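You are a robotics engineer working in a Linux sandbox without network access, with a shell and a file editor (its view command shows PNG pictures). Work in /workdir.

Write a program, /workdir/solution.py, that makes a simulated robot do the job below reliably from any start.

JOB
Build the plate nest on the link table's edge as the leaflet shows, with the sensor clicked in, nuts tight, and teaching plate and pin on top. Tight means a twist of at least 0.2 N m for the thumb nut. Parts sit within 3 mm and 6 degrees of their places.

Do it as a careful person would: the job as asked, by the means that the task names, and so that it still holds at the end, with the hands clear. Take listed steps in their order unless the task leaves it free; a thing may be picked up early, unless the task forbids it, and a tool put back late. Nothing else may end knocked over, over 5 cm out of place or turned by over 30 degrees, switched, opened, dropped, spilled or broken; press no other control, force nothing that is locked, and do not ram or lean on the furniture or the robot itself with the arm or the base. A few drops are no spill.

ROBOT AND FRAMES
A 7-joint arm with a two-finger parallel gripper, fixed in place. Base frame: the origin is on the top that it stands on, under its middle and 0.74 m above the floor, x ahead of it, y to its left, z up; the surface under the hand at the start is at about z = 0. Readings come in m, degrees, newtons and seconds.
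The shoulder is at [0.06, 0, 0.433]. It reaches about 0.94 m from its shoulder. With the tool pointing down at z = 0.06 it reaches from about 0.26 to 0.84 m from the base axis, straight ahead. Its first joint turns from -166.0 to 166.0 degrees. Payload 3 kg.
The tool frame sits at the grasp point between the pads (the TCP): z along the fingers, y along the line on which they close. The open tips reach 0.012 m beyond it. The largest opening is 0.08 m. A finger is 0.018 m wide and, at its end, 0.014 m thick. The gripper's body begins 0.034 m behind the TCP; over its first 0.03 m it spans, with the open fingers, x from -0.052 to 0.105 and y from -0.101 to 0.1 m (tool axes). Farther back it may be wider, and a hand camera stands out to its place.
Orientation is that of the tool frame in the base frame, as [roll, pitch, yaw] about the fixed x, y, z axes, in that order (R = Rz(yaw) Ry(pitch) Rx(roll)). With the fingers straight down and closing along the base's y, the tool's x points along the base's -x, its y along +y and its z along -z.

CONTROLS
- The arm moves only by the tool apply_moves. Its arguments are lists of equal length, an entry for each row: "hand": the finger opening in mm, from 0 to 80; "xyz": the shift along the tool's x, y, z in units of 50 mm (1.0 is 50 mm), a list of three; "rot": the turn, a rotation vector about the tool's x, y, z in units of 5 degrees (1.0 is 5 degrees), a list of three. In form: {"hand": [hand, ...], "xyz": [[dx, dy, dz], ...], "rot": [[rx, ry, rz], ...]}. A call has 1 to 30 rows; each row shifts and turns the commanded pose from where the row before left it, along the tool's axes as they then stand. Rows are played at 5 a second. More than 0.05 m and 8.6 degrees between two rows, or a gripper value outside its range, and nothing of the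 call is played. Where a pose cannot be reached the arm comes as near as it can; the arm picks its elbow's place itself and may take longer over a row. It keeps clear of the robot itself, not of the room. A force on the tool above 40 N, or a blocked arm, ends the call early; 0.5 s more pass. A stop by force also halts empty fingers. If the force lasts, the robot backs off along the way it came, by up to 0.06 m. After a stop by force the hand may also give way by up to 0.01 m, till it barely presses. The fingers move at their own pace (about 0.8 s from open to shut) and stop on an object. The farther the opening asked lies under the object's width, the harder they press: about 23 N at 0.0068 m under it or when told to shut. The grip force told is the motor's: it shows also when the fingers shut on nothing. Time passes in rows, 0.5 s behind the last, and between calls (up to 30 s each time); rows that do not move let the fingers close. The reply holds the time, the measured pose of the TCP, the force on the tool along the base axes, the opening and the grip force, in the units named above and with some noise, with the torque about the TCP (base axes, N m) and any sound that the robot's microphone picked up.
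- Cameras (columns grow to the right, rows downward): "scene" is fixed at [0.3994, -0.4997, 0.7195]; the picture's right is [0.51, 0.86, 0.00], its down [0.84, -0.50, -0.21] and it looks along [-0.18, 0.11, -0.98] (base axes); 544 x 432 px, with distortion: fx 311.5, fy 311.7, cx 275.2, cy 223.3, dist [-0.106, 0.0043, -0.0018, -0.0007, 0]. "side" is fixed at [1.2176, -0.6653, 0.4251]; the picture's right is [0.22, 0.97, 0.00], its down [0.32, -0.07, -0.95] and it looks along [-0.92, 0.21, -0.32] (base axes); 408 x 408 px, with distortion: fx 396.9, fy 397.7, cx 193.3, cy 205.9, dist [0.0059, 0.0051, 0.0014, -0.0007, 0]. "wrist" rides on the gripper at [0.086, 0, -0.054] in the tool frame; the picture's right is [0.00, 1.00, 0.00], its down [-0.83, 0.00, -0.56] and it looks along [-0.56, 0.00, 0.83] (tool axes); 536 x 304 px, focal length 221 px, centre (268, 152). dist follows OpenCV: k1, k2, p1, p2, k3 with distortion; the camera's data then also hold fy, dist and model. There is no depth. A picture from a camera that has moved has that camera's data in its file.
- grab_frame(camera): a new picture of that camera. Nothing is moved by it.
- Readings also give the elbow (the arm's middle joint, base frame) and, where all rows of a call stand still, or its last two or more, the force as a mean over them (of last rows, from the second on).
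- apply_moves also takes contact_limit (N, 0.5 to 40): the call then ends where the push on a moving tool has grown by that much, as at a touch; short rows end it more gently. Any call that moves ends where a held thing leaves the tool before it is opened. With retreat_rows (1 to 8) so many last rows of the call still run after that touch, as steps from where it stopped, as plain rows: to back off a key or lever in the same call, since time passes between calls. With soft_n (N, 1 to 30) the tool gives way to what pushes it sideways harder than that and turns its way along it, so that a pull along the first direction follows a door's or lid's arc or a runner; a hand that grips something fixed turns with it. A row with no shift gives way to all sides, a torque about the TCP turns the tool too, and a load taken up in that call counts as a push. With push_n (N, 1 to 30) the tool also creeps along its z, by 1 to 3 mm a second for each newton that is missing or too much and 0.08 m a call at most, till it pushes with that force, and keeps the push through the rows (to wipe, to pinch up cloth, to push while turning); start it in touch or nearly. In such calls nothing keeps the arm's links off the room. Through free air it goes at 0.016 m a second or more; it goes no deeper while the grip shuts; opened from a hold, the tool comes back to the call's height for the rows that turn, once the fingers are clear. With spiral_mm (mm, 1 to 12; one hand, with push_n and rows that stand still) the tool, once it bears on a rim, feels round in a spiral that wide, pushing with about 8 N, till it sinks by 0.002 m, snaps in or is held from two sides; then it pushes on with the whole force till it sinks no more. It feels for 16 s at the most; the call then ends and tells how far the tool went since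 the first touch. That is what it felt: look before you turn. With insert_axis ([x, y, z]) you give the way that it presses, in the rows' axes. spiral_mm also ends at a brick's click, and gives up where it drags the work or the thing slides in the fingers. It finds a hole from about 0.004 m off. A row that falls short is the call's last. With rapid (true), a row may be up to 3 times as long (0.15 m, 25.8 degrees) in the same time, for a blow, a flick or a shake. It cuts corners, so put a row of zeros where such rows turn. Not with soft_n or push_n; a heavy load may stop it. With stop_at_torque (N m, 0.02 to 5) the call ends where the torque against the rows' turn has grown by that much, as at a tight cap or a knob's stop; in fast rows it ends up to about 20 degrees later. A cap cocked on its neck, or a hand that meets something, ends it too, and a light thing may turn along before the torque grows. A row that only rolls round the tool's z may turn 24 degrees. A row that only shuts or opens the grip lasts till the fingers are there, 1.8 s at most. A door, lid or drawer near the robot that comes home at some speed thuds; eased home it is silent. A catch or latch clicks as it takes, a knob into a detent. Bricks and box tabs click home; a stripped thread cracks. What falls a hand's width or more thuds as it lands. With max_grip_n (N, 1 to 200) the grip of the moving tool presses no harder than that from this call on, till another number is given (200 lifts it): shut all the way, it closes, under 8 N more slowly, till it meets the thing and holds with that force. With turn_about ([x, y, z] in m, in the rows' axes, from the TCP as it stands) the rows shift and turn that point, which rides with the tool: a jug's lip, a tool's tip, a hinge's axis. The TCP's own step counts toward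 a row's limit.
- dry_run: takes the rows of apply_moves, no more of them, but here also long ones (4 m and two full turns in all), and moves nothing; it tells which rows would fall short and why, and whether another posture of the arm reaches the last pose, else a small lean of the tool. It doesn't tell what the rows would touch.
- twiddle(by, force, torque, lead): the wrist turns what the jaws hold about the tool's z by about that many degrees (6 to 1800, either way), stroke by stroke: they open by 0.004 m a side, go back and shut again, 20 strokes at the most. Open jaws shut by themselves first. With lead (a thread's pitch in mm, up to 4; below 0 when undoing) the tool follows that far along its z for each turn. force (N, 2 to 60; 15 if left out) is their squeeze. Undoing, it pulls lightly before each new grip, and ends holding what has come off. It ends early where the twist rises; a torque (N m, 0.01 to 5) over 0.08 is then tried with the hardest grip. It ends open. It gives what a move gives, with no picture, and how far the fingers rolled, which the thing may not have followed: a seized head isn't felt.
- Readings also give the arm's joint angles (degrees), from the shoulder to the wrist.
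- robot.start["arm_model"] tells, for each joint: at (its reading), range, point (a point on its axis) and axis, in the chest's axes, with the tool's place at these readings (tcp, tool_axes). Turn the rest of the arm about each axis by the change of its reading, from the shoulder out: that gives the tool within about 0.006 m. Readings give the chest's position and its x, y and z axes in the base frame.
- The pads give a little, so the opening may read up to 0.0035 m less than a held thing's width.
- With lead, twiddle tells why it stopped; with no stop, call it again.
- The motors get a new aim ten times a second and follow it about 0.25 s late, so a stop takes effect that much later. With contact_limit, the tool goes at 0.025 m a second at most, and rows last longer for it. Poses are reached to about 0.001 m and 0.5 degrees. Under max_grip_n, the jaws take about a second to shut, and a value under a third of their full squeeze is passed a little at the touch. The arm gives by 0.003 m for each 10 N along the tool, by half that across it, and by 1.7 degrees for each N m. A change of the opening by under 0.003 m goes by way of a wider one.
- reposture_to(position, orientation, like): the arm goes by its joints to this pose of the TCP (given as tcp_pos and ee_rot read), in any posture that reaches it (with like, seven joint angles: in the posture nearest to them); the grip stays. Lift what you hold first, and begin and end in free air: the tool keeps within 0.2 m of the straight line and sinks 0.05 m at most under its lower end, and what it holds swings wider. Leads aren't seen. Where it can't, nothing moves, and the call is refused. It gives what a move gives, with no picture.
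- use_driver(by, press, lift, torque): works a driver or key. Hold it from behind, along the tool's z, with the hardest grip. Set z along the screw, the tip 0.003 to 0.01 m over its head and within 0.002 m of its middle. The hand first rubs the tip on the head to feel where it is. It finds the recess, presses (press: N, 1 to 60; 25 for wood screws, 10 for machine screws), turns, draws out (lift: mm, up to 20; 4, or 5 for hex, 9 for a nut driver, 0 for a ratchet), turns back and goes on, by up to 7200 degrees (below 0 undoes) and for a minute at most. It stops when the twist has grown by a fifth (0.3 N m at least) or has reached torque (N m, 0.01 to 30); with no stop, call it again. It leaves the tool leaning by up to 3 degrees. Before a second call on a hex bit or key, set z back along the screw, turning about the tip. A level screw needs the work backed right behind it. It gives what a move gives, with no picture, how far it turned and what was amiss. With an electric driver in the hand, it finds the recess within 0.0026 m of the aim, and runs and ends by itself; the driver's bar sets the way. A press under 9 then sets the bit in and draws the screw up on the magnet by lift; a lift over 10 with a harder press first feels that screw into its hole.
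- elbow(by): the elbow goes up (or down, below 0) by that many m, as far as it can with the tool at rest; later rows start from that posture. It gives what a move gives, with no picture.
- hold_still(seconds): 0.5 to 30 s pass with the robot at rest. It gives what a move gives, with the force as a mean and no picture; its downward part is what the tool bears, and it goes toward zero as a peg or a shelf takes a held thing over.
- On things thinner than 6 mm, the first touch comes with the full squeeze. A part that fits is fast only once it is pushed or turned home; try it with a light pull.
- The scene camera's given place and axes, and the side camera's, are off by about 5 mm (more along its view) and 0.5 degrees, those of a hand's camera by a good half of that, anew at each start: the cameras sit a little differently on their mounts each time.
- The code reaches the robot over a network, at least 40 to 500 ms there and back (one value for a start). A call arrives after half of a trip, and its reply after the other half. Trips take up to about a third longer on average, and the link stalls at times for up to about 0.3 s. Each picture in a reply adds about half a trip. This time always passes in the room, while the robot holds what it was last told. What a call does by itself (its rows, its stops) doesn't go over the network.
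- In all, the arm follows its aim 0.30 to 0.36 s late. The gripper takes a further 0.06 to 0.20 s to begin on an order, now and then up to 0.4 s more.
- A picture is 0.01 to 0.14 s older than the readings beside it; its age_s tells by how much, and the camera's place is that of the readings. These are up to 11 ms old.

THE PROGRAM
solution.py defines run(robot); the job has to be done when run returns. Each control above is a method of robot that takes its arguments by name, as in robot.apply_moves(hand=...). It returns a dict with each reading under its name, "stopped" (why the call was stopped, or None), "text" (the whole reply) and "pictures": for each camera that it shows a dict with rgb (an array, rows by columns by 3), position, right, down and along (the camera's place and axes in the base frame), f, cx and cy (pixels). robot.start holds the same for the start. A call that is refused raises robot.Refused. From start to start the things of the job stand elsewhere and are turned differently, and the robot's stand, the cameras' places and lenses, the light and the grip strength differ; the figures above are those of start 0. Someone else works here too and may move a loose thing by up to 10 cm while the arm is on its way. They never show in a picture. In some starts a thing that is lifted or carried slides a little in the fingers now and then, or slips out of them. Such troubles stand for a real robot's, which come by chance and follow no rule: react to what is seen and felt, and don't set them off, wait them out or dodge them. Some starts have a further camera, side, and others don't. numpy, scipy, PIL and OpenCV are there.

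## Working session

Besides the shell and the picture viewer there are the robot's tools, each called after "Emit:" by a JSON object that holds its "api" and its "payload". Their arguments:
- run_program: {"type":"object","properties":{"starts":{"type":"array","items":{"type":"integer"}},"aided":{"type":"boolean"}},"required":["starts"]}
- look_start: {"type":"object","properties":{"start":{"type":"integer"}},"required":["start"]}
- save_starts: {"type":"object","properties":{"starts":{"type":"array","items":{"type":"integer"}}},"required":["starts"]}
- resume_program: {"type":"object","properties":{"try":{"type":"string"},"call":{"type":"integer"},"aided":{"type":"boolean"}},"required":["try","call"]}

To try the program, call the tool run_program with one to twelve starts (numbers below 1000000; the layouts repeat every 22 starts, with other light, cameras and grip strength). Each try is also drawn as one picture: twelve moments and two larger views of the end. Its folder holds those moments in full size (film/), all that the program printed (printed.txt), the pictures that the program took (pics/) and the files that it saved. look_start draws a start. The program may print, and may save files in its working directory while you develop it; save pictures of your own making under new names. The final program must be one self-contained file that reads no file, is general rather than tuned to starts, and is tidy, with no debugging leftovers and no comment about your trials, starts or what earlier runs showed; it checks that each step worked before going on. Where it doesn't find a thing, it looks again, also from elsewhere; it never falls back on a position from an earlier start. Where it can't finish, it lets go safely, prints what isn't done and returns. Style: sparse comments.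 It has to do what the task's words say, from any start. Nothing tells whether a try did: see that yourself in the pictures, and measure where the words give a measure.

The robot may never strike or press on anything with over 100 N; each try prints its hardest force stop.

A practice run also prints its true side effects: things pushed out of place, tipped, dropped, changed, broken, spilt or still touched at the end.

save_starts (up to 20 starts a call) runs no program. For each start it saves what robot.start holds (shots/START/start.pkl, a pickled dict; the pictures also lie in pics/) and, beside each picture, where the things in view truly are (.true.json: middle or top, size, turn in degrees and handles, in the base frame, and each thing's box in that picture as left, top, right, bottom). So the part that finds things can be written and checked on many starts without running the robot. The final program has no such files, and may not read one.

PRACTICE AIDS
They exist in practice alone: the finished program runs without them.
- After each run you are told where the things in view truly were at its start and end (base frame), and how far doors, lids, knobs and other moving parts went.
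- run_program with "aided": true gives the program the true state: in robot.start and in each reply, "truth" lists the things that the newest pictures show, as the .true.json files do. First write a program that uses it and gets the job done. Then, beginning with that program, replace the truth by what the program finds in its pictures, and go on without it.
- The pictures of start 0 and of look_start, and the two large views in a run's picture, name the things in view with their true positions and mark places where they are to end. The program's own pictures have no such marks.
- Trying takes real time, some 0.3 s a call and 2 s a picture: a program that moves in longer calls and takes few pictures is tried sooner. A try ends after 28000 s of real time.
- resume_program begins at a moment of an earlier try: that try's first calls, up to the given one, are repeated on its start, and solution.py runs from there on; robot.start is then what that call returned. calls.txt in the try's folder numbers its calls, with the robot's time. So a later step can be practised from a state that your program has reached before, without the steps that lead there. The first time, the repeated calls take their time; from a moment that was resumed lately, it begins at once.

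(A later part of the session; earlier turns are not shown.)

```bash
cd /workdir && cat src/c_arm.py src/f_room.py
```

```text
# ---------------------------------------------------------------- the arm

CAMERA = shift(0.086, 0, -0.0535) @ turn(y=-34.18 * DEG) @ turn(z=90 * DEG)


def tool_pose(position, yaw, pitch=0.0):
    """Fingers down, the camera towards yaw; a positive pitch lifts the camera."""
    return shift(*position) @ turn(z=yaw) @ turn(x=np.pi) @ turn(y=pitch)


def lean(tool):
    return np.degrees(np.arccos(np.clip(-tool[2, 2], -1, 1)))


def reading_pose(reading):
    return frame(reading['tcp_pos'], Rotation.from_euler('xyz', reading['ee_rot'], degrees=True).as_matrix())


class Kinematics:
    def __init__(self, start):
        model = start['arm_model']
        chest = frame(start['chest position'], np.array(start['chest axes']).T)
        self.rest = np.radians(model['at'])
        self.low = np.radians(np.maximum(np.array(model['range'])[:, 0] + 4, [-360, -360, -360, 33, -360, -360, -360]))
        self.spare = np.radians([4, 4, 4, 1.5, 4, 4, 4])
        self.high = np.radians(model['range'])[:, 1] - self.spare
        self.points, self.axes = apply(chest, model['point']), unit(np.array(model['axis']) @ chest[:3, :3].T)
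        self.tool = chest @ frame(model['tcp'], np.array(model['tool_axes']).T)
        self.shoulder = self.points[0]

    def forward(self, q):
        """The tool's pose, and a point on each joint's axis with that axis."""
        R, t, points, axes = np.eye(3), np.zeros(3), np.zeros((7, 3)), np.zeros((7, 3))
        for i in range(7):
            points[i], axes[i] = R @ self.points[i] + t, R @ self.axes[i]
            R = R @ cv2.Rodrigues(self.axes[i] * (q[i] - self.rest[i]))[0]
            t = points[i] - R @ self.points[i]
        return frame(t, R) @ self.tool, points, axes

    def solve(self, pose, seed, slack=0.0):
        """Joint angles near the seed that reach the pose with the elbow up, or None."""
        limits = self.low - slack, self.high + np.minimum(slack, self.spare)
        q, weight, last = np.clip(seed, *limits), np.array([1, 1, 0.15, 1, 1, 1, 1]), np.inf
        for step in range(40):
            tool, points, axes = self.forward(q)
            error = np.r_[pose[:3, 3] - tool[:3, 3], 0.3 * cv2.Rodrigues(pose[:3, :3] @ tool[:3, :3].T)[0][:, 0]]
            size = np.linalg.norm(error)
            if size < 0.4 * MM:
                return q
            if step > 5 and size > 0.97 * last:
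                return None
            last = size
            arms = tool[:3, 3] - points
            linear = axes[:, [1, 2, 0]] * arms[:, [2, 0, 1]] - axes[:, [2, 0, 1]] * arms[:, [1, 2, 0]]
            J = np.r_[linear.T, 0.3 * axes.T] * weight
            change = weight * (J.T @ np.linalg.solve(J @ J.T + 1e-4 * np.eye(6), error))
            q = np.clip(q + change * min(1, 0.5 / np.abs(change).max()), *limits)
        return None

    def reach(self, pose):
        wrist = pose[:3, 3] - 0.207 * pose[:3, 2] - self.shoulder
        if np.linalg.norm(wrist) > 0.81:
            return None
        azimuth = np.arctan2(wrist[1], wrist[0])
        roll = azimuth - np.arctan2(-pose[0, 1], pose[1, 1])
        roll = (roll + 225 * DEG) % (2 * np.pi) - 225 * DEG
        far = np.clip((np.hypot(wrist[0], wrist[1]) - 0.2) / 0.55, 0, 1)
        return self.solve(pose, np.array([azimuth, 1.1 * far, 0, 2.8 - 1.7 * far, 0, 0.2 + 0.7 * far, roll]))

    def links(self, q):
        """Spheres round the wrist and the forearm."""
        _, points, axes = self.forward(q)
        wrist, elbow = points[5], points[3]
        centres = [wrist + 0.06 * axes[5], wrist - 0.06 * axes[5], (wrist + points[6]) / 2,
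                   0.75 * wrist + 0.25 * elbow, 0.5 * wrist + 0.5 * elbow, 0.25 * wrist + 0.75 * elbow, elbow]
        return np.array(centres), np.array([0.068, 0.068, 0.065, 0.095, 0.085, 0.08, 0.09])


class Arm:
    """Plays poses as rows and keeps track of the pose that is commanded."""

    def __init__(self, robot):
        self.robot = robot
        self.model = Kinematics(robot.start)
        self.opening, self.sounds = 80.0, []
        self.take(robot.start, rebase=True)

    def take(self, reading, rebase=False):
        self.reading = reading
        self.pose = reading_pose(reading)
        self.joints = np.radians(reading['joint angles'])
        self.gap = reading['finger_gap'] / MM
        self.sounds += re.findall('[a-z]+', str(reading.get('heard', '')))
        if rebase or reading['stopped']:
            self.aim = self.pose
        return reading

    def play(self, poses, opening=None, step=45 * MM, swing=8.3 * DEG, **options):
        """Moves through the poses; False if the arm was stopped on the way."""
        self.opening = self.opening if opening is None else float(np.clip(opening, 0, 80))
        path = [self.aim]
        for pose in poses:
            start = path[-1]
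            count = int(np.ceil(max(distance(start, pose) / step, angle_between(start, pose) / swing, 0.5) - 1e-6))
            path += [blend(start, pose, (i + 1) / count) for i in range(count)]
        for first in range(0, len(path) - 1, 30):
            part = path[first:first + 31]
            rows = [inverse(a) @ b for a, b in zip(part, part[1:])]
            reading = self.robot.apply_moves(
                hand=[self.opening] * len(rows), xyz=[np.round(r[:3, 3] / (50 * MM), 7).tolist() for r in rows],
                rot=[np.round(rotvec(r) / (5 * DEG), 7).tolist() for r in rows], **options)
            self.aim = part[-1]
            if self.take(reading)['stopped']:
                return False
        return True

    def grip(self, opening, **options):
        return self.play([self.aim], opening, **options)

    def roll(self, angle, sink, swing, **options):
        count = int(abs(angle) / swing) + 1
        return self.play([self.aim @ twist(np.array([0, 0, sink, 0, 0, angle]) * (i + 1) / count) for i in range(count)],
                         swing=swing, **options)

    def press(self, force, slide=np.zeros(3), **options):
        """Presses straight down, and then slides along."""
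        to_tool, count = self.aim[:3, :3].T, int(np.ceil(np.linalg.norm(slide) / (4 * MM)))
        rows = [[0.0] * 3] * 4 + [(to_tool @ slide / max(count, 1) / (50 * MM)).tolist()] * count
        self.take(self.robot.apply_moves(hand=[self.opening] * len(rows), xyz=rows, rot=[[0.0] * 3] * len(rows),
                                         push_n=force, insert_axis=(to_tool @ -UP).tolist(), **options), rebase=True)

    def reposture(self, pose, joints):
        angles = Rotation.from_matrix(pose[:3, :3]).as_euler('xyz', degrees=True)
        self.take(self.robot.reposture_to(position=pose[:3, 3].tolist(), orientation=angles.tolist(),
                                          like=np.degrees(joints).tolist()))
        if not self.reading['stopped']:
            self.aim = pose


# ---------------------------------------------------------------- free space

AMPLE = 20 * MM


class Room:
    """The space that the known things leave for the arm."""

    def __init__(self, things, model):
        self.things, self.model = things, model
        self.skins = [apply(t.pose, t.skin) for t in things]
        self.low = np.array([skin.min(0) - t.berth for skin, t in zip(self.skins, things)])
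        self.high = np.array([skin.max(0) + t.berth for skin, t in zip(self.skins, things)])

    def _near(self, low, high):
        index = np.flatnonzero(np.all((self.low < high + AMPLE) & (self.high > low - AMPLE), axis=1))
        return [(self.things[i], self.skins[i]) for i in index]

    def gap(self, shape, pose):
        """The distance from a shape to the nearest thing, up to AMPLE."""
        corners, to_local, gap = apply(pose, shape.corners), inverse(pose), AMPLE
        for thing, skin in self._near(corners.min(0), corners.max(0)):
            local = to_local[:3, :3] @ skin.T + to_local[:3, 3:]
            beyond = np.maximum(shape.low[:, None] - local, local - shape.high[:, None]).max(0)
            local = local[:, beyond < gap + thing.berth]
            if local.size:
                gap = min(gap, shape.depth(local.T).min() - thing.berth)
        return gap

    def hand_gap(self, tool, opening):
        """What is left between the hand and anything else; below 0 if it comes too near."""
        fingers = finger_shape(round(opening))
        if apply(tool, fingers.corners)[:, 2].min() < 0.5 * MM or apply(tool, HAND.corners)[:, 2].min() < 2.5 * MM:
            return -AMPLE
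        gap = self.gap(fingers, tool) - 0.7 * MM
        return gap if gap < 0 else min(gap, self.gap(HAND, tool) - 3 * MM)

    def arm_clear(self, joints):
        centres, radii = self.model.links(joints)
        return np.all(centres[:, 2] > radii + 0.01) and all(
            np.all(t.bulk.depth(apply(inverse(t.pose), centres)) > radii + t.berth)
            for t, _ in self._near((centres - radii[:, None]).min(0), (centres + radii[:, None]).max(0)))

    def posture(self, tool, seed=None):
        """Joint angles that reach the pose with the arm clear, or None."""
        joints = self.model.reach(tool) if seed is None else self.model.solve(tool, seed, slack=3.5 * DEG)
        return joints if joints is not None and self.arm_clear(joints) else None

    def margin(self, tool, opening, load):
        gap = self.hand_gap(tool, opening)
        return gap if load is None or gap < 0 else min(gap, self.gap(load.shape, tool @ load.grip))

    def line_clear(self, start, end, opening, load):
        """Whether a straight move keeps its distance, as far as its ends allow."""
        count = int(distance(start, end) / 0.015) + 2
        margins = [self.margin(blend(start, end, i / count), opening, load) for i in range(count + 1)]
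        return min(margins[1:-1]) > min(margins[0], margins[-1], 5 * MM) - 1 * MM

    def swing_clear(self, start, end, opening, load, floor):
        count = int(np.abs(end - start) @ [0.8, 0.8, 0.6, 0.5, 0.25, 0.25, 0.15] / 0.025) + 1
        for i in sorted(range(count + 1), key=lambda i: abs(i - count / 2)):
            joints = start + (end - start) * i / count
            tool = self.model.forward(joints)[0]
            if tool[2, 3] < floor or self.margin(tool, opening, load) < 12 * MM or not self.arm_clear(joints):
                return False
        return True

    def lifts(self, tool, height, opening, load, seed=None):
        """A pose at least that high, and its joint angles, that a straight line from the tool leads to."""
        outward = (tool[:3, 3] - self.model.shoulder) * (1, 1, 0)
        radius, rise = np.linalg.norm(outward), max(height - tool[2, 3], 0)
        ease = np.clip(np.clip(radius, 0.36, 0.7) - radius, -rise, rise) * unit(outward)
        for move in (np.zeros(3), ease, -0.8 * rise * tool[:3, 2] * (1, 1, 0)):
            pose = shift(*move) @ raised(tool, rise)
            joints = self.posture(pose, seed) if self.margin(pose, opening, load) > 12 * MM else None
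            if joints is not None and (not rise or self.line_clear(tool, pose, opening, load)):
                return pose, joints
        return None

    def route(self, start, joints, goal, opening, load, floor):
        """The lowest way to the goal: where to rise to, and the postures to swing through from there."""
        for height in (0.0, 0.12, 0.15, 0.19, 0.24, 0.29, 0.34, 0.38):
            first = self.lifts(start, max(height, floor), opening, load, joints)
            last = first and self.lifts(goal, max(height, floor), opening, load)
            if last and self.swing_clear(first[1], last[1], opening, load, max(floor - 0.025, 0.07)):
                swing = last[1] - first[1]
                hops = int(np.abs(swing) @ [1, 0.5, 1, 0.3, 0.2, 0.2, 0.1] / (75 * DEG)) + 1
                postures = [first[1] + swing * i / hops for i in range(1, hops)]
                return first[0], [(self.model.forward(q)[0], q) for q in postures] + [last]
        return None
```

```bash
cd /workdir && cat src/h_plan.py
```

```text
# ---------------------------------------------------------------- planning

PAD, PAD_MIDDLE, HOVER = 8.7 * MM, 3 * MM, 65 * MM
NUT_GRIP, NUT_OPEN = 18 * MM, 36
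ALL_ROUND = range(0, 360, 15)
Hold = collections.namedtuple('Hold', 'width height floor headings asides entry')
HOLDS = {  # in mm: where the pads take a part, what they must stay above, and how deep it goes into its place
    'sensor': Hold(15.8, 26, 8, ALL_ROUND, (0, 3, 6), BRACKET_Z - LINK_Z),
    'spacer': Hold(43.6, 10, 0, (0, 180), (0, 10, 20, 30), STUD_Z - BRACKET_Z),
    'deck': Hold(49.8, 5, 0, (0, 180), (0, 10, 20), STUD_Z - DECK_Z + 10),
    'nut': Hold(25.8, 11, 0, ALL_ROUND, (0, 3, 6), STUD_Z - THREAD_Z),
    'guide': Hold(21.8, 24, 12, (0, 90, 180, 270), (0, 4, 8, 11), 12),
    'plate': Hold(28.0, 20, 7.2, ALL_ROUND, (0, 3, 6), 10),
    'pin': Hold(16.0, 29, 18, ALL_ROUND, (0, 3, 6), 18),
}
PRESS_SPOTS = {  # where a fingertip can bear on a part to slide it, in each quarter of its top
    'spacer': ((18, 0), (33, 11)), 'deck': ((20, 0), (58, 0), (60, 28)), 'plate': ((45, 0), (0, 30), (48, 28)), 'nut': ((0, 0),),
}
Plan = collections.namedtuple('Plan', 'cost grasp goal')
NO_PLAN = Plan(np.inf, None, None)


def crowding(gap):
    return 4 * np.exp(-gap / (2.5 * MM))


def strain(joints):
    """The cost of a stretched arm or a wrist near the end of its turn."""
    roll = abs(joints[6] / DEG + 45)
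    return 0.03 * max(45 - joints[3] / DEG, 0) ** 1.5 + 0.002 * roll + 0.1 * max(roll - 140, 0)


class Grasp:
    """A way to take a part where it lies."""

    def __init__(self, part, pose, heading, yaw, pitch, aside):
        hold = HOLDS[part.kind]
        floor = apply(pose, part.shape.corners)[:, 2].min() + hold.floor * MM * upright(pose)
        middle = apply(pose, (0, 0, hold.height * MM)) + aside * MM * np.array([np.cos(yaw), np.sin(yaw), 0])
        middle[2] = max(middle[2], floor + PAD * (abs(np.sin(pitch * DEG)) + np.cos(pitch * DEG)) + 1.8 * MM)
        self.tool = backed(tool_pose(middle, yaw, pitch * DEG), PAD_MIDDLE)
        self.grip = inverse(self.tool) @ pose
        self.family = (heading if part.fold or not upright(pose) else 0, pitch, aside)
        self.cost = 0.04 * abs(pitch) + 0.003 * max(abs(pitch) - 20, 0) ** 2 + 1.5 * abs(aside) / hold.asides[-1]
        self.opening = self.exit = self.effort = None

    @classmethod
    def all(cls, part, pose):
        hold, found = HOLDS[part.kind], []
        pitches = (-30, -20, -10, 0, 10, 20, 30, 37, 44) if upright(pose) else (-30, -20, 0, 15, 30, 38, 45)
        for heading in hold.headings:
            across = (pose @ turn(z=heading * DEG))[:3, 1]
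            if abs(across[2]) < 0.13:
                found += [cls(part, pose, heading, np.arctan2(-across[0], across[1]), pitch, aside)
                          for pitch in pitches for aside in {side * a for a in hold.asides for side in SIDES}]
        return sorted(found, key=lambda grasp: grasp.cost)


class Planner:
    """Chooses how to take one part from among other things, and where to put it."""

    def __init__(self, scene, model, part, things=None):
        self.scene, self.model, self.part, self.width = scene, model, part, HOLDS[part.kind].width
        self.room = Room(scene.known(part) if things is None else things, model)
        self.grasps = {}

    def taking(self, grasp):
        """The cost of getting the fingers round the part and the part out of its place."""
        room, hover = self.room, backed(grasp.tool, HOVER)
        if room.hand_gap(grasp.tool, self.width + 5) < 0 or HAND.depth(apply(grasp.grip, self.part.skin)).min() < 3 * MM:
            return np.inf
        joints = room.posture(grasp.tool)
        if joints is None or room.hand_gap(hover, self.width + 14) < 5 * MM or room.posture(hover) is None:
            return np.inf
        options = []
        for spare in (14, 9, 5):
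            gap = min(room.hand_gap(backed(grasp.tool, way * MM), self.width + spare) for way in (0, 12, 25, 42))
            if gap > 0:
                options.append((crowding(gap) + crowding(spare * MM / 2), self.width + spare))
        grasp.exit = self.way_out(grasp) if options else None
        if grasp.exit is None:
            return np.inf
        cost, grasp.opening = min(options)
        return cost + 20 * np.linalg.norm(grasp.exit) + strain(joints)

    def way_out(self, grasp):
        """The sideways move, if any is needed, after which the part can rise."""
        def gaps(tool):
            return np.array([self.room.gap(self.part.shape, tool @ grasp.grip), self.room.hand_gap(tool, self.width)])

        tool = raised(grasp.tool, 2 * MM)
        least = np.minimum(gaps(tool) - 0.5 * MM, (2.5 * MM, 1.5 * MM))
        ways = [way * MM * turn(z=a * DEG)[:3, 0] for way in (6, 12, 20, 32, 48) for a in range(0, 360, 30)]
        for way in [np.zeros(3)] + ways:
            out = shift(*way) @ tool
            path = [raised(out, h * MM) for h in (30, 40, 20, 10, 50, 70)] + [blend(tool, out, t) for t in (1, 0.6, 0.3)]
            if all(np.all(gaps(pose) > least) for pose in path) and self.room.posture(raised(out, 0.07)) is not None:
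                return way
        return None

    def leaving(self, grip, goal, entry):
        """The cost of bringing the held part down onto the goal, so deep into a seat, and letting it go."""
        room, tool = self.room, goal @ inverse(grip)
        if lean(tool) > 64 or room.hand_gap(tool, self.width + 7) < -0.5 * MM:
            return np.inf
        above = raised(tool, entry + 0.035)
        gap = min(room.hand_gap(pose, self.width + 7) for pose in (
            raised(tool, 6 * MM), blend(tool, above, 0.5), above, backed(raised(tool, 3 * MM), 0.03)))
        joints = room.posture(tool) if gap > 0 else None
        if joints is None or room.posture(above) is None:
            return np.inf
        return crowding(gap) + (0.05 if entry else 0.02) * lean(tool) + strain(joints)

    def best_leaving(self, grip, goal, entry):
        """The cheapest of the goal's alike turns."""
        count = self.part.fold or 18
        goals = [goal @ turn(z=2 * np.pi * i / count) for i in range(count)]
        return min(((self.leaving(grip, goal, entry), goal) for goal in goals), key=lambda pair: pair[0])

    def best(self, pose, goal, entry, limit):
        """The cheapest way under the limit to bring the part from this pose to the goal."""
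        if pose.tobytes() not in self.grasps:
            self.grasps[pose.tobytes()] = Grasp.all(self.part, pose)
        plan, leavings = NO_PLAN, {}
        for grasp in self.grasps[pose.tobytes()]:
            if grasp.cost + leavings.get(grasp.family, [0])[0] + 0.4 >= limit:
                continue
            if grasp.effort is None:
                grasp.effort = grasp.cost + self.taking(grasp)
            if grasp.effort < limit:
                if grasp.family not in leavings:
                    cost, turned = self.best_leaving(grasp.grip, goal, entry)
                    leavings[grasp.family] = cost, turned @ inverse(grasp.grip)
                cost, tool = leavings[grasp.family]
                if grasp.effort + cost < limit:
                    limit = grasp.effort + cost
                    plan = Plan(limit, grasp, tool @ grasp.grip)
        return plan

    def to_seat(self, pose, seat, limit=13.0):
        return self.best(pose, seat, HOLDS[self.part.kind].entry * MM, limit)

    def openness(self, places):
        """For places on the table: the room round the part there, and what crowding and reach would cost."""
        radius = np.linalg.norm((places - self.model.shoulder)[:, :2], axis=1)
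        free = self.scene.inland(places) + 0.03
        for thing, height in itertools.product(self.room.things, (0.005, 0.04, 0.085)):
            free = np.minimum(free, thing.bulk.depth(apply(inverse(thing.pose), places + height * UP)) - 3 * thing.berth)
        size = np.abs(np.r_[self.part.shape.low[:2], self.part.shape.high[:2]]).max()
        free = np.where(self.scene.inland(places) > size + 0.02, free - size, -1)
        return free, 25 * np.maximum(0.075 - free, 0) + 12 * np.maximum(np.abs(radius - 0.52) - 0.13, 0)

    def stopovers(self, near, rest):
        """Poses in the open in which the part can be set down for a new grasp."""
        places = disc(0.7, 0.02) + self.model.shoulder * (1, 1, 0)
        free, cost = self.openness(places)
        cost = cost + 2 * np.linalg.norm(places - near, axis=1)
        spots = distinct(places[free > 0.015][np.argsort(cost[free > 0.015])][:150], 0.06)[:4]
        count = 1 if upright(rest) and not self.part.fold else 8 // max(self.part.fold, 1)
        return [shift(*spot) @ turn(z=i * np.pi / 4) @ rest for spot in spots for i in range(count)]

    def to_stopover(self, pose, later, seat, limit=14.0):
        """A way to a place from which, as things will stand later, the seat is an easy move."""
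        for stop in later.stopovers(pose[:3, 3], np.eye(4)):
            plan = self.best(pose, stop, 0, limit)
            if plan.grasp and later.to_seat(stop, seat, 4.5).grasp:
                return plan
        return NO_PLAN

    def fingertip_poses(self, pose):
        """Tool poses in which the shut fingertips bear on the part."""
        part = self.part
        if upright(pose):
            top = part.shape.solids[0][1, 0, 2] / MM
            spots = {(i * x, j * y, top) for x, y in PRESS_SPOTS.get(part.kind, ()) for i, j in CORNERS}
            spots = [apply(pose, np.array(spot) * MM) for spot in sorted(spots, key=np.linalg.norm)]
        else:
            spots = [np.r_[apply(pose, (0, 0, HOLDS[part.kind].height * MM))[:2], apply(pose, part.shape.corners)[:, 2].max()]]
        return [tool_pose(spot, yaw * DEG, pitch * DEG) @ shift(9 * MM * np.sign(pitch), 0, -11.7 * MM)
                for pitch in (0, 12, -12, 24, -24, 36) for spot in spots for yaw in range(0, 360, 20)]

    def slide(self, pose, later, seat):
        """Where to press on the part, and the way to slide it along the table to where it can be taken."""
        room, shape = self.room, self.part.shape

        def hand_clear(tool):
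            return room.hand_gap(tool, 0) > 2 * MM and room.posture(tool) is not None

        def part_clear(way):
            count = int(np.linalg.norm(way) / (8 * MM)) + 1
            return all(room.gap(shape, shift(*way * (i + 1) / count) @ pose) > least for i in range(count))

        itself, least = Room([self.part.at(pose)], self.model), min(room.gap(shape, pose) - 0.5 * MM, 4 * MM)
        tools = (tool for tool in self.fingertip_poses(pose) if itself.hand_gap(raised(tool, 3 * MM), 0) > 1.5 * MM
                 and hand_clear(tool) and hand_clear(raised(tool, 0.03)) and hand_clear(backed(tool, HOVER)))
        tools = sorted(itertools.islice(tools, 30), key=lambda tool: crowding(room.hand_gap(tool, 0) / 2) + 0.04 * lean(tool)
                       + strain(room.posture(tool)))
        ways = disc(0.1, 0.0125)
        cost = later.openness(apply(pose, shape.centre) * (1, 1, 0) + ways)[1] + 4 * np.linalg.norm(ways, axis=1)
        ways = (way for way in ways[np.argsort(cost)] if np.linalg.norm(way) > 0.02 and part_clear(way))
        for way in itertools.islice(ways, 12 if tools else 0):
            tool = next((tool for tool in tools if all(hand_clear(shift(*t * way) @ tool) for t in (1, 0.75, 0.5, 0.25))), None)
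            if tool is not None and later.to_seat(shift(*way) @ pose, seat, 5.0 if upright(pose) else 13.0).grasp:
                return tool, way
        return None

    def stroke(self, seat):
        """The yaw from which an upright hand can turn a nut farthest, and how far."""
        outward = np.arctan2(*(seat[:3, 3] - self.model.shoulder)[1::-1])
        yaws = outward + np.arange(360, 89, -15) * DEG
        tools = [tool_pose(seat[:3, 3] + NUT_GRIP * UP, yaw) for yaw in yaws]
        clear = [self.room.hand_gap(tool, NUT_OPEN) > 0 and self.room.posture(tool) is not None for tool in tools]
        runs = [[yaws[i] for i in run] for free, run in itertools.groupby(range(len(yaws)), clear.__getitem__) if free]
        run = max(runs, key=len, default=[0.0])
        return run[0], run[0] - run[-1]
```

```bash
cd /workdir && cat src/i_build.py
```

```text
# ---------------------------------------------------------------- building

PITCH, TIGHT = 1 * MM / (2 * np.pi), 0.3


class Builder(Explorer):
    def __init__(self, robot):
        super().__init__(robot)
        self.named = {part.name: part for part in self.scene.parts}
        self.last_seen, self.tight = {}, set()

    def seat(self, part):
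        """The thing that a part goes onto, and the part's place in that thing's frame."""
        rank = [other for other in self.scene.parts if other.kind == part.kind].index(part)
        if part.kind == 'guide':
            i, j = CORNERS[rank]
            return self.named['deck'], shift(i * GUIDE_X * MM, j * GUIDE_Y * MM, -2 * MM) @ turn(z=np.arctan2(j, i) - 45 * DEG)
        if part.kind == 'nut':
            return self.scene.link, shift(SIDES[rank] * STUD_X * MM, 0, (DECK_Z if part in self.tight else THREAD_Z) * MM)
        if part.kind == 'plate':
            return self.named['deck'], shift(z=31.2 * MM)
        if part.kind == 'pin':
            return self.named['plate'], shift(z=11.7 * MM)
        return self.scene.link, shift(z={'sensor': LINK_Z, 'spacer': BRACKET_Z, 'deck': DECK_Z - 10}[part.kind] * MM)

    def goal(self, part):
        base, local = self.seat(part)
        return (base.pose if base.seated or base is self.scene.link else self.goal(base)) @ local

    def planner(self, part, *absent):
        return Planner(self.scene, self.arm.model, part, self.scene.known(part, *absent))

    def planner_in_turn(self, part):
        """A planner that also sees the parts before this one in their places."""
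        earlier = self.scene.parts[:self.scene.parts.index(part)]
        things = self.scene.known(part) + [other.at(self.goal(other)) for other in earlier if not other.seated]
        return Planner(self.scene, self.arm.model, part, things)

    def lose(self, part, reason):
        self.last_seen[part], part.pose, part.seated = part.centre, None, False
        raise Trouble(f'the {part} {reason}')

    def find(self, part):
        if not self.survey([part], self.last_seen.get(part, self.scene.link.centre), 0.12, fallen=True):
            raise Hopeless(f'the {part} is nowhere to be seen')

    def look_again(self, part):
        """Corrects the places of a part and of its loose neighbours by a new picture; tells how far the part was off."""
        self.views = []
        views, before = [self.look()], part.pose
        for thing in [t for t in self.scene.known() if t in self.scene.parts and not t.seated]:
            others = self.scene.known(thing)
            if thing is part or (distance(thing.pose, before) < 0.15 and views[0].shows(apply(thing.pose, thing.spots), others).mean() > 0.8):
                fit = search(thing, [thing.pose], disc(8 * MM, 2 * MM), 2 * MM, views, others)
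                if thing is part:
                    note('hover', part, fit, ((fit.pose - before)[:3, 3] / MM).round(1))
                if fit.likely and (thing is part or fit.edge > 0.35):
                    thing.pose = fit.pose
                elif thing is part:
                    self.lose(part, 'is not where it was')
        return part.pose @ inverse(before)

    def take(self, part, grasp):
        arm, width = self.arm, HOLDS[part.kind].width
        self.travel(backed(grasp.tool, HOVER), grasp.opening)
        planned, grasp.tool = grasp.tool, self.look_again(part) @ grasp.tool
        if distance(planned, grasp.tool) > 5 * MM or self.planner(part).taking(grasp) == np.inf:
            raise Replan
        self.move([backed(grasp.tool, 0.045), grasp.tool, grasp.tool], grasp.opening, contact_limit=6)
        self.look()
        fit = polish(part, part.pose, self.views, self.scene.known(part), leeway_of(2, 2, 0.6, 0.01, 0.01, 3))
        note('at', part, fit, ((fit.pose - part.pose)[:3, 3] / MM).round(1))
        if not fit.likely:
            self.lose(part, 'is not between the fingers')
        self.move([arm.aim] * 2, 0)
        note('gap', round(arm.gap, 1), arm.reading['finger_force'])
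        if abs(arm.gap - width + 0.5) > 3.5:
            self.move([arm.aim], max(grasp.opening, arm.gap + 3))
            self.lose(part, 'was missed')
        part.grip = inverse(arm.pose) @ fit.pose
        skew = rotvec(grasp.grip @ inverse(part.grip))[2]
        part.grip = turn(z=skew) @ part.grip
        part.grip[1, 3] = grasp.grip[1, 3]
        self.held, self.views, part.seated = part, [], False
        out = shift(*grasp.exit) @ raised(arm.aim, 2 * MM)
        self.move([raised(arm.aim, 2 * MM), out, raised(out, 0.05)], step=0.02)

    def check_grip(self, view):
        """Finds how the held part sits in the fingers; it may have slid."""
        part, tool, others = self.held, self.arm.pose, self.scene.known(self.held)
        if self.arm.gap < HOLDS[part.kind].width - 6:
            raise Trouble(f'the {part} has left the fingers')
        firm = polish(part, part.pose, [view], others, leeway_of(1, 1, 0.3, 1, 1, 1.5))
        steps = np.arange(-12, 13, 2) * MM
        loose = search(part, [tool @ turn(y=a * DEG) @ part.grip for a in range(-24, 25, 4)], grid(steps, [0], steps) @ tool[:3, :3].T,
                       2 * MM, [view], others, leeway_of(4, 0.7, 4, 1, 5, 1.5), tool[:3, :3])
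        fit = loose if loose.edge > 1.12 * firm.edge + 0.02 else firm
        note('grip', 'SLID' * (fit is loose), firm, (twist_of(inverse(tool) @ firm.pose, part.grip, part)), f'loose e{loose.edge:.2f}', twist_of(inverse(tool) @ loose.pose, part.grip, part))
        part.pose, part.grip = fit.pose, inverse(tool) @ fit.pose
        return fit

    def let_go(self, part):
        arm = self.arm
        self.held, self.views = None, []
        part.pose = arm.pose @ part.grip
        self.move([arm.aim], HOLDS[part.kind].width + 8)
        self.move([raised(arm.aim, 2 * MM), backed(raised(arm.aim, 2 * MM), 0.055)], step=0.02)

    def set_down(self, part, goal):
        self.travel(raised(goal @ inverse(part.grip), 0.03))
        self.check_grip(self.look())
        tool = goal @ inverse(part.grip)
        self.move([raised(tool, 0.02), raised(tool, 8 * MM)], contact_limit=5)
        self.arm.play([raised(tool, -4 * MM)], step=1.5 * MM, contact_limit=2.5)
        note('down', ((self.arm.pose - tool)[:3, 3] / MM).round(1))
        if self.arm.pose[2, 3] > tool[2, 3] + 4 * MM or self.arm.gap < HOLDS[part.kind].width - 6:
            raise Trouble(f'the {part} did not come down on the table')
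        self.let_go(part)
        part.pose = goal

    def line_up(self, part, goal):
        """Brings the held part just over its seat, as one picture of both shows them; gives the tool's pose when it is in."""
        base, entry = self.seat(part)[0], HOLDS[part.kind].entry * MM
        self.travel(raised(goal @ inverse(part.grip), entry + 0.02))
        for _ in range(3):
            view, expected = self.look(), goal @ inverse(part.grip)
            self.check_grip(view)
            seen = polish(base, base.pose, [view], self.scene.known(base), leeway_of(1.2, 1.2, 1, 0.2, 0.2, 1))
            tool = seen.pose @ inverse(base.pose) @ goal @ inverse(part.grip)
            note('base', base, seen, ((seen.pose - base.pose)[:3, 3] / MM).round(1))
            if distance(tool, expected) < 2.5 * MM and angle_between(tool, expected) < 3 * DEG:
                break
            if self.planner(part).leaving(part.grip, goal, entry) == np.inf:
                raise Trouble(f'the {part} sits awry in the fingers')
            self.move([raised(tool, entry + 0.012)] * 3, contact_limit=6)
        self.move([raised(tool, entry + 6 * MM), raised(tool, entry + 2.5 * MM)], step=6 * MM)
        return tool

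    def insert(self, part, goal):
        arm, tool = self.arm, self.line_up(part, goal)
        arm.sounds = []
        for _ in range(4):
            before = arm.pose[2, 3]
            arm.press(7 if part.kind == 'nut' else 11, spiral_mm=4)
            short = arm.pose[2, 3] - tool[2, 3]
            note('press', ((arm.pose - tool)[:3, 3] / MM).round(1), arm.sounds)
            if arm.gap < HOLDS[part.kind].width - 6:
                raise Trouble(f'the {part} has left the fingers')
            if short < 2.2 * MM or before - arm.pose[2, 3] < 1.5 * MM:
                break
        if short > 3 * MM:
            raise Trouble(f'the {part} does not go in')
        if part.kind == 'sensor' and not self.clicked():
            raise Trouble('the sensor does not click in')
        self.let_go(part)
        part.pose = self.goal(part)
        self.check_seat(part, [self.look()])

    def clicked(self):
        """Whether the sensor was heard to snap in, or else holds against a light pull."""
        arm = self.arm
        if 'snap' not in arm.sounds[-1:]:
            arm.press(22)
            arm.play([raised(arm.aim, 1.5 * MM)] * 3)
        if 'snap' in arm.sounds[-1:]:
            return True
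        holds = not arm.play([raised(arm.aim, 5 * MM)], step=0.5 * MM, contact_limit=2.5)
        arm.press(11)
        return holds or 'snap' in arm.sounds[-1:]

    def check_seat(self, part, views):
        others, goal = self.scene.known(part), self.goal(part)
        moves = grid([0], [0], np.arange(-6, HOLDS[part.kind].entry + 5, 1.5) * MM)
        fit = search(part, [goal], moves, 1.5 * MM, views, others, leeway_of(0.7, 0.7, 3, 1.5, 1.5, 2))
        note('seat', part, fit, ((fit.pose - goal)[:3, 3] / MM).round(1), round(angle_between(fit.pose, goal) / DEG, 1))
        if fit.edge < 0.14:
            self.lose(part, 'is not in its place')
        part.seated = distance(fit.pose, goal) < 2.5 * MM and angle_between(fit.pose, goal) < 4.5 * DEG
        if not part.seated:
            part.pose = fit.pose
            raise Trouble(f'the {part} is not right down in its place')
        part.pose = goal

    def tighten(self, nut):
        """Spins a nut down its stud in strokes, slowly for the last turn, then step by step up to the torque."""
        arm, link = self.arm, self.scene.link
        seat = link.pose @ shift(*self.seat(nut)[1][:2, 3], DECK_Z * MM)
        yaw, stroke = self.planner(nut).stroke(seat)
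        if stroke < 40 * DEG:
            raise Hopeless('there is no room to turn the nuts')
        left = max(nut.pose[2, 3] - seat[2, 3], 0)

        def tool(angle):
            return tool_pose(seat[:3, 3] + (NUT_GRIP + max(left, 0)) * UP, yaw - angle)

        self.travel(raised(tool(0), 0.035), NUT_OPEN + 4)
        self.move([tool(0)] * 2, contact_limit=6)
        angle, stalls = 0.0, 0
        while left > -4 * MM and stalls < 30:
            if angle > stroke - 5 * DEG:
                self.move([arm.aim], NUT_OPEN)
                self.move([tool(angle)])
                arm.roll(-angle, 0, 23 * DEG)
                angle = 0.0
            if arm.opening:
                self.move([arm.aim], 0)
                if abs(arm.gap - HOLDS['nut'].width) > 4:
                    self.move([arm.aim], NUT_OPEN)
                    self.lose(nut, 'is not on its stud')
            before = arm.aim
            if stalls:
                step = 4 * DEG
                arm.roll(step, 0, 2.5 * DEG)
            else:
                fast = left > 1 * MM
                step = min(stroke - angle, (left - 0.9 * MM) / PITCH if fast else 140 * DEG)
                if not arm.roll(step, PITCH * step, (23 if fast else 5) * DEG, stop_at_torque=0.12):
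                    step, stalls = (rotvec(inverse(before) @ arm.aim)[2] + 0.3) % (2 * np.pi) - 0.3, -3
            angle, left, torque = angle + step, left - PITCH * step, arm.reading['wrist_torque'][2]
            note('turn', round(step / DEG), f'left {left / MM:.1f}', torque, ((arm.pose - tool(angle))[:3, 3] / MM).round(1), arm.reading['ft_force'], arm.reading.get('heard', ''))
            nut.pose = raised(seat, max(left, 0))
            if torque >= TIGHT or (stalls > 14 and torque > 0.24):
                break
            stalls = stalls + 1 if stalls < 0 or torque > 0.09 else 0
        self.move([arm.aim], NUT_OPEN + 4)
        self.move([raised(arm.aim, 0.05)], step=0.02)
        self.views = []
        self.tight.add(nut)
        try:
            self.check_seat(nut, [self.look()])
            if torque < 0.24:
                raise Trouble(f'the {nut} does not get tight')
        except Trouble:
            self.tight.remove(nut)
            nut.seated = nut.pose is not None
            raise

    def slide(self, part, tool, way):
        """Draws a part along the table under a fingertip."""
        arm = self.arm
        self.travel(backed(tool, HOVER), 30)
        planned, tool = tool, self.look_again(part) @ tool
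        if distance(planned, tool) > 4 * MM:
            raise Replan
        self.move([arm.aim], 0)
        self.move([raised(tool, 0.02), raised(tool, 6 * MM)], contact_limit=5)
        arm.play([raised(tool, -4 * MM)], step=1.5 * MM, contact_limit=3)
        start = arm.pose
        arm.press(8, way)
        note('slid', ((start - tool)[:3, 3] / MM).round(1), ((arm.pose - start)[:3, 3] / MM).round(1), (way / MM).round())
        part.pose, self.views = shift(*(arm.pose - start)[:2, 3]) @ part.pose, []
        self.move([raised(arm.aim, 0.01), backed(raised(arm.aim, 0.01), HOVER)])
        self.move([arm.aim], 50)
        self.look_again(part)

    def bring_out(self, part, limit=14.0):
        """Moves a part to where it will be easy to take; False if there is no way to."""
        now, later, seat = self.planner(part), self.planner_in_turn(part), self.goal(part)
        plan = now.to_stopover(part.pose, later, seat, limit)
        slide = now.slide(part.pose, later, seat) if plan.cost > 8 else None
        note('OUT', part, round(plan.cost, 1), plan.grasp and plan.grasp.family, slide and slide[1])
        if slide:
            self.slide(part, *slide)
        elif plan.grasp:
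            self.take(part, plan.grasp)
            self.set_down(part, plan.goal)
        return bool(slide or plan.grasp)

    def clear_way(self):
        """Parts that the nest would box in are moved out before it is built."""
        for part in self.scene.parts[2:]:
            if not part.seated and part.pose is not None and distance(part.pose, self.scene.link.pose) < 0.16:
                if not self.planner_in_turn(part).to_seat(part.pose, self.goal(part), 6).grasp:
                    self.bring_out(part)

    def advance(self, part):
        """One step towards having the part in its place."""
        if part.seated:
            return self.tighten(part)
        if part.pose is None:
            self.find(part)
        seat = self.goal(part)
        plan = self.planner(part).to_seat(part.pose, seat)
        note('PLAN', part, round(plan.cost, 1), plan.grasp and plan.grasp.family)
        if plan.cost > 7 and self.bring_out(part, min(plan.cost - 2.5, 14)):
            return None
        if plan.grasp:
            self.take(part, plan.grasp)
            return self.insert(part, plan.goal)
        loose = [t for t in self.scene.known(part) if t in self.scene.parts and not t.seated]
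        for other in sorted(loose, key=lambda t: distance(t.pose, part.pose))[:3]:
            if self.planner(part, other).to_seat(part.pose, seat).grasp and self.bring_out(other):
                return None
        return self.lose(part, 'cannot be reached')

    def back_off(self):
        """Gets the hand, and what it still holds, into free space."""
        arm, part = self.arm, self.held
        if part:
            part.pose = arm.pose @ part.grip
            if arm.gap < HOLDS[part.kind].width - 6:
                self.held, self.views, self.last_seen[part], part.pose = None, [], part.centre, None
        for _ in range(4):
            if self.room().margin(arm.pose, arm.gap, self.held) > 13 * MM:
                break
            arm.play([raised(arm.aim, 0.025) if self.held else backed(arm.aim, 0.025)], step=0.0125)

    def put_away(self):
        """Sets the held part down in the open."""
        part = self.held
        planner = self.planner(part)
        for rest in part.rests:
            for stop in planner.stopovers(self.arm.pose[:3, 3], rest):
                cost, goal = planner.best_leaving(part.grip, stop, 0)
                if cost < 7:
                    return self.set_down(part, goal)
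        raise Hopeless(f'there is no place to set the {part} down')

    def deliver(self, again):
        """After a trouble with a part still in hand: to its seat once more if its turn has come, else onto the table."""
        part = self.held
        self.check_grip(self.look())
        cost, goal = self.planner(part).best_leaving(part.grip, self.goal(part), HOLDS[part.kind].entry * MM)
        if again and part is self.undone()[0] and cost < 7:
            self.insert(part, goal)
        else:
            self.put_away()

    def undone(self):
        return [part for part in self.scene.parts if not part.seated or (part.kind == 'nut' and part not in self.tight)]

    def build(self):
        self.explore()
        self.work(False)

    def work(self, cleared):
        tries = collections.Counter()
        while self.undone():
            part = self.undone()[0]
            tries[part] += 1
            if tries[part] > 14:
                raise Hopeless(f'the {part} could not be fitted')
            checkpoint(self)
            try:
                if self.held:
                    self.deliver(tries[part] % 3)
                elif not cleared:
                    self.clear_way()
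                    cleared = True
                else:
                    self.advance(part)
            except Replan:
                continue
            except Trouble as trouble:
                print(f'Trying again: {trouble}.')
                note('TROUBLE', trouble)
                self.back_off()

    def withdraw(self):
        if self.held:
            self.back_off()
        if self.held:
            self.put_away()
        self.back_off()
        self.arm.play([raised(self.arm.aim, 0.06)], 80)


def run(robot):
    builder = Builder(robot)
    try:
        builder.build()
    except (Hopeless, Trouble) as reason:
        print(f'Stopping: {reason}.')
    builder.withdraw()
    undone = builder.undone()
    print('Not done: ' + ', '.join(map(str, undone)) if undone else 'The plate nest is built.')
```

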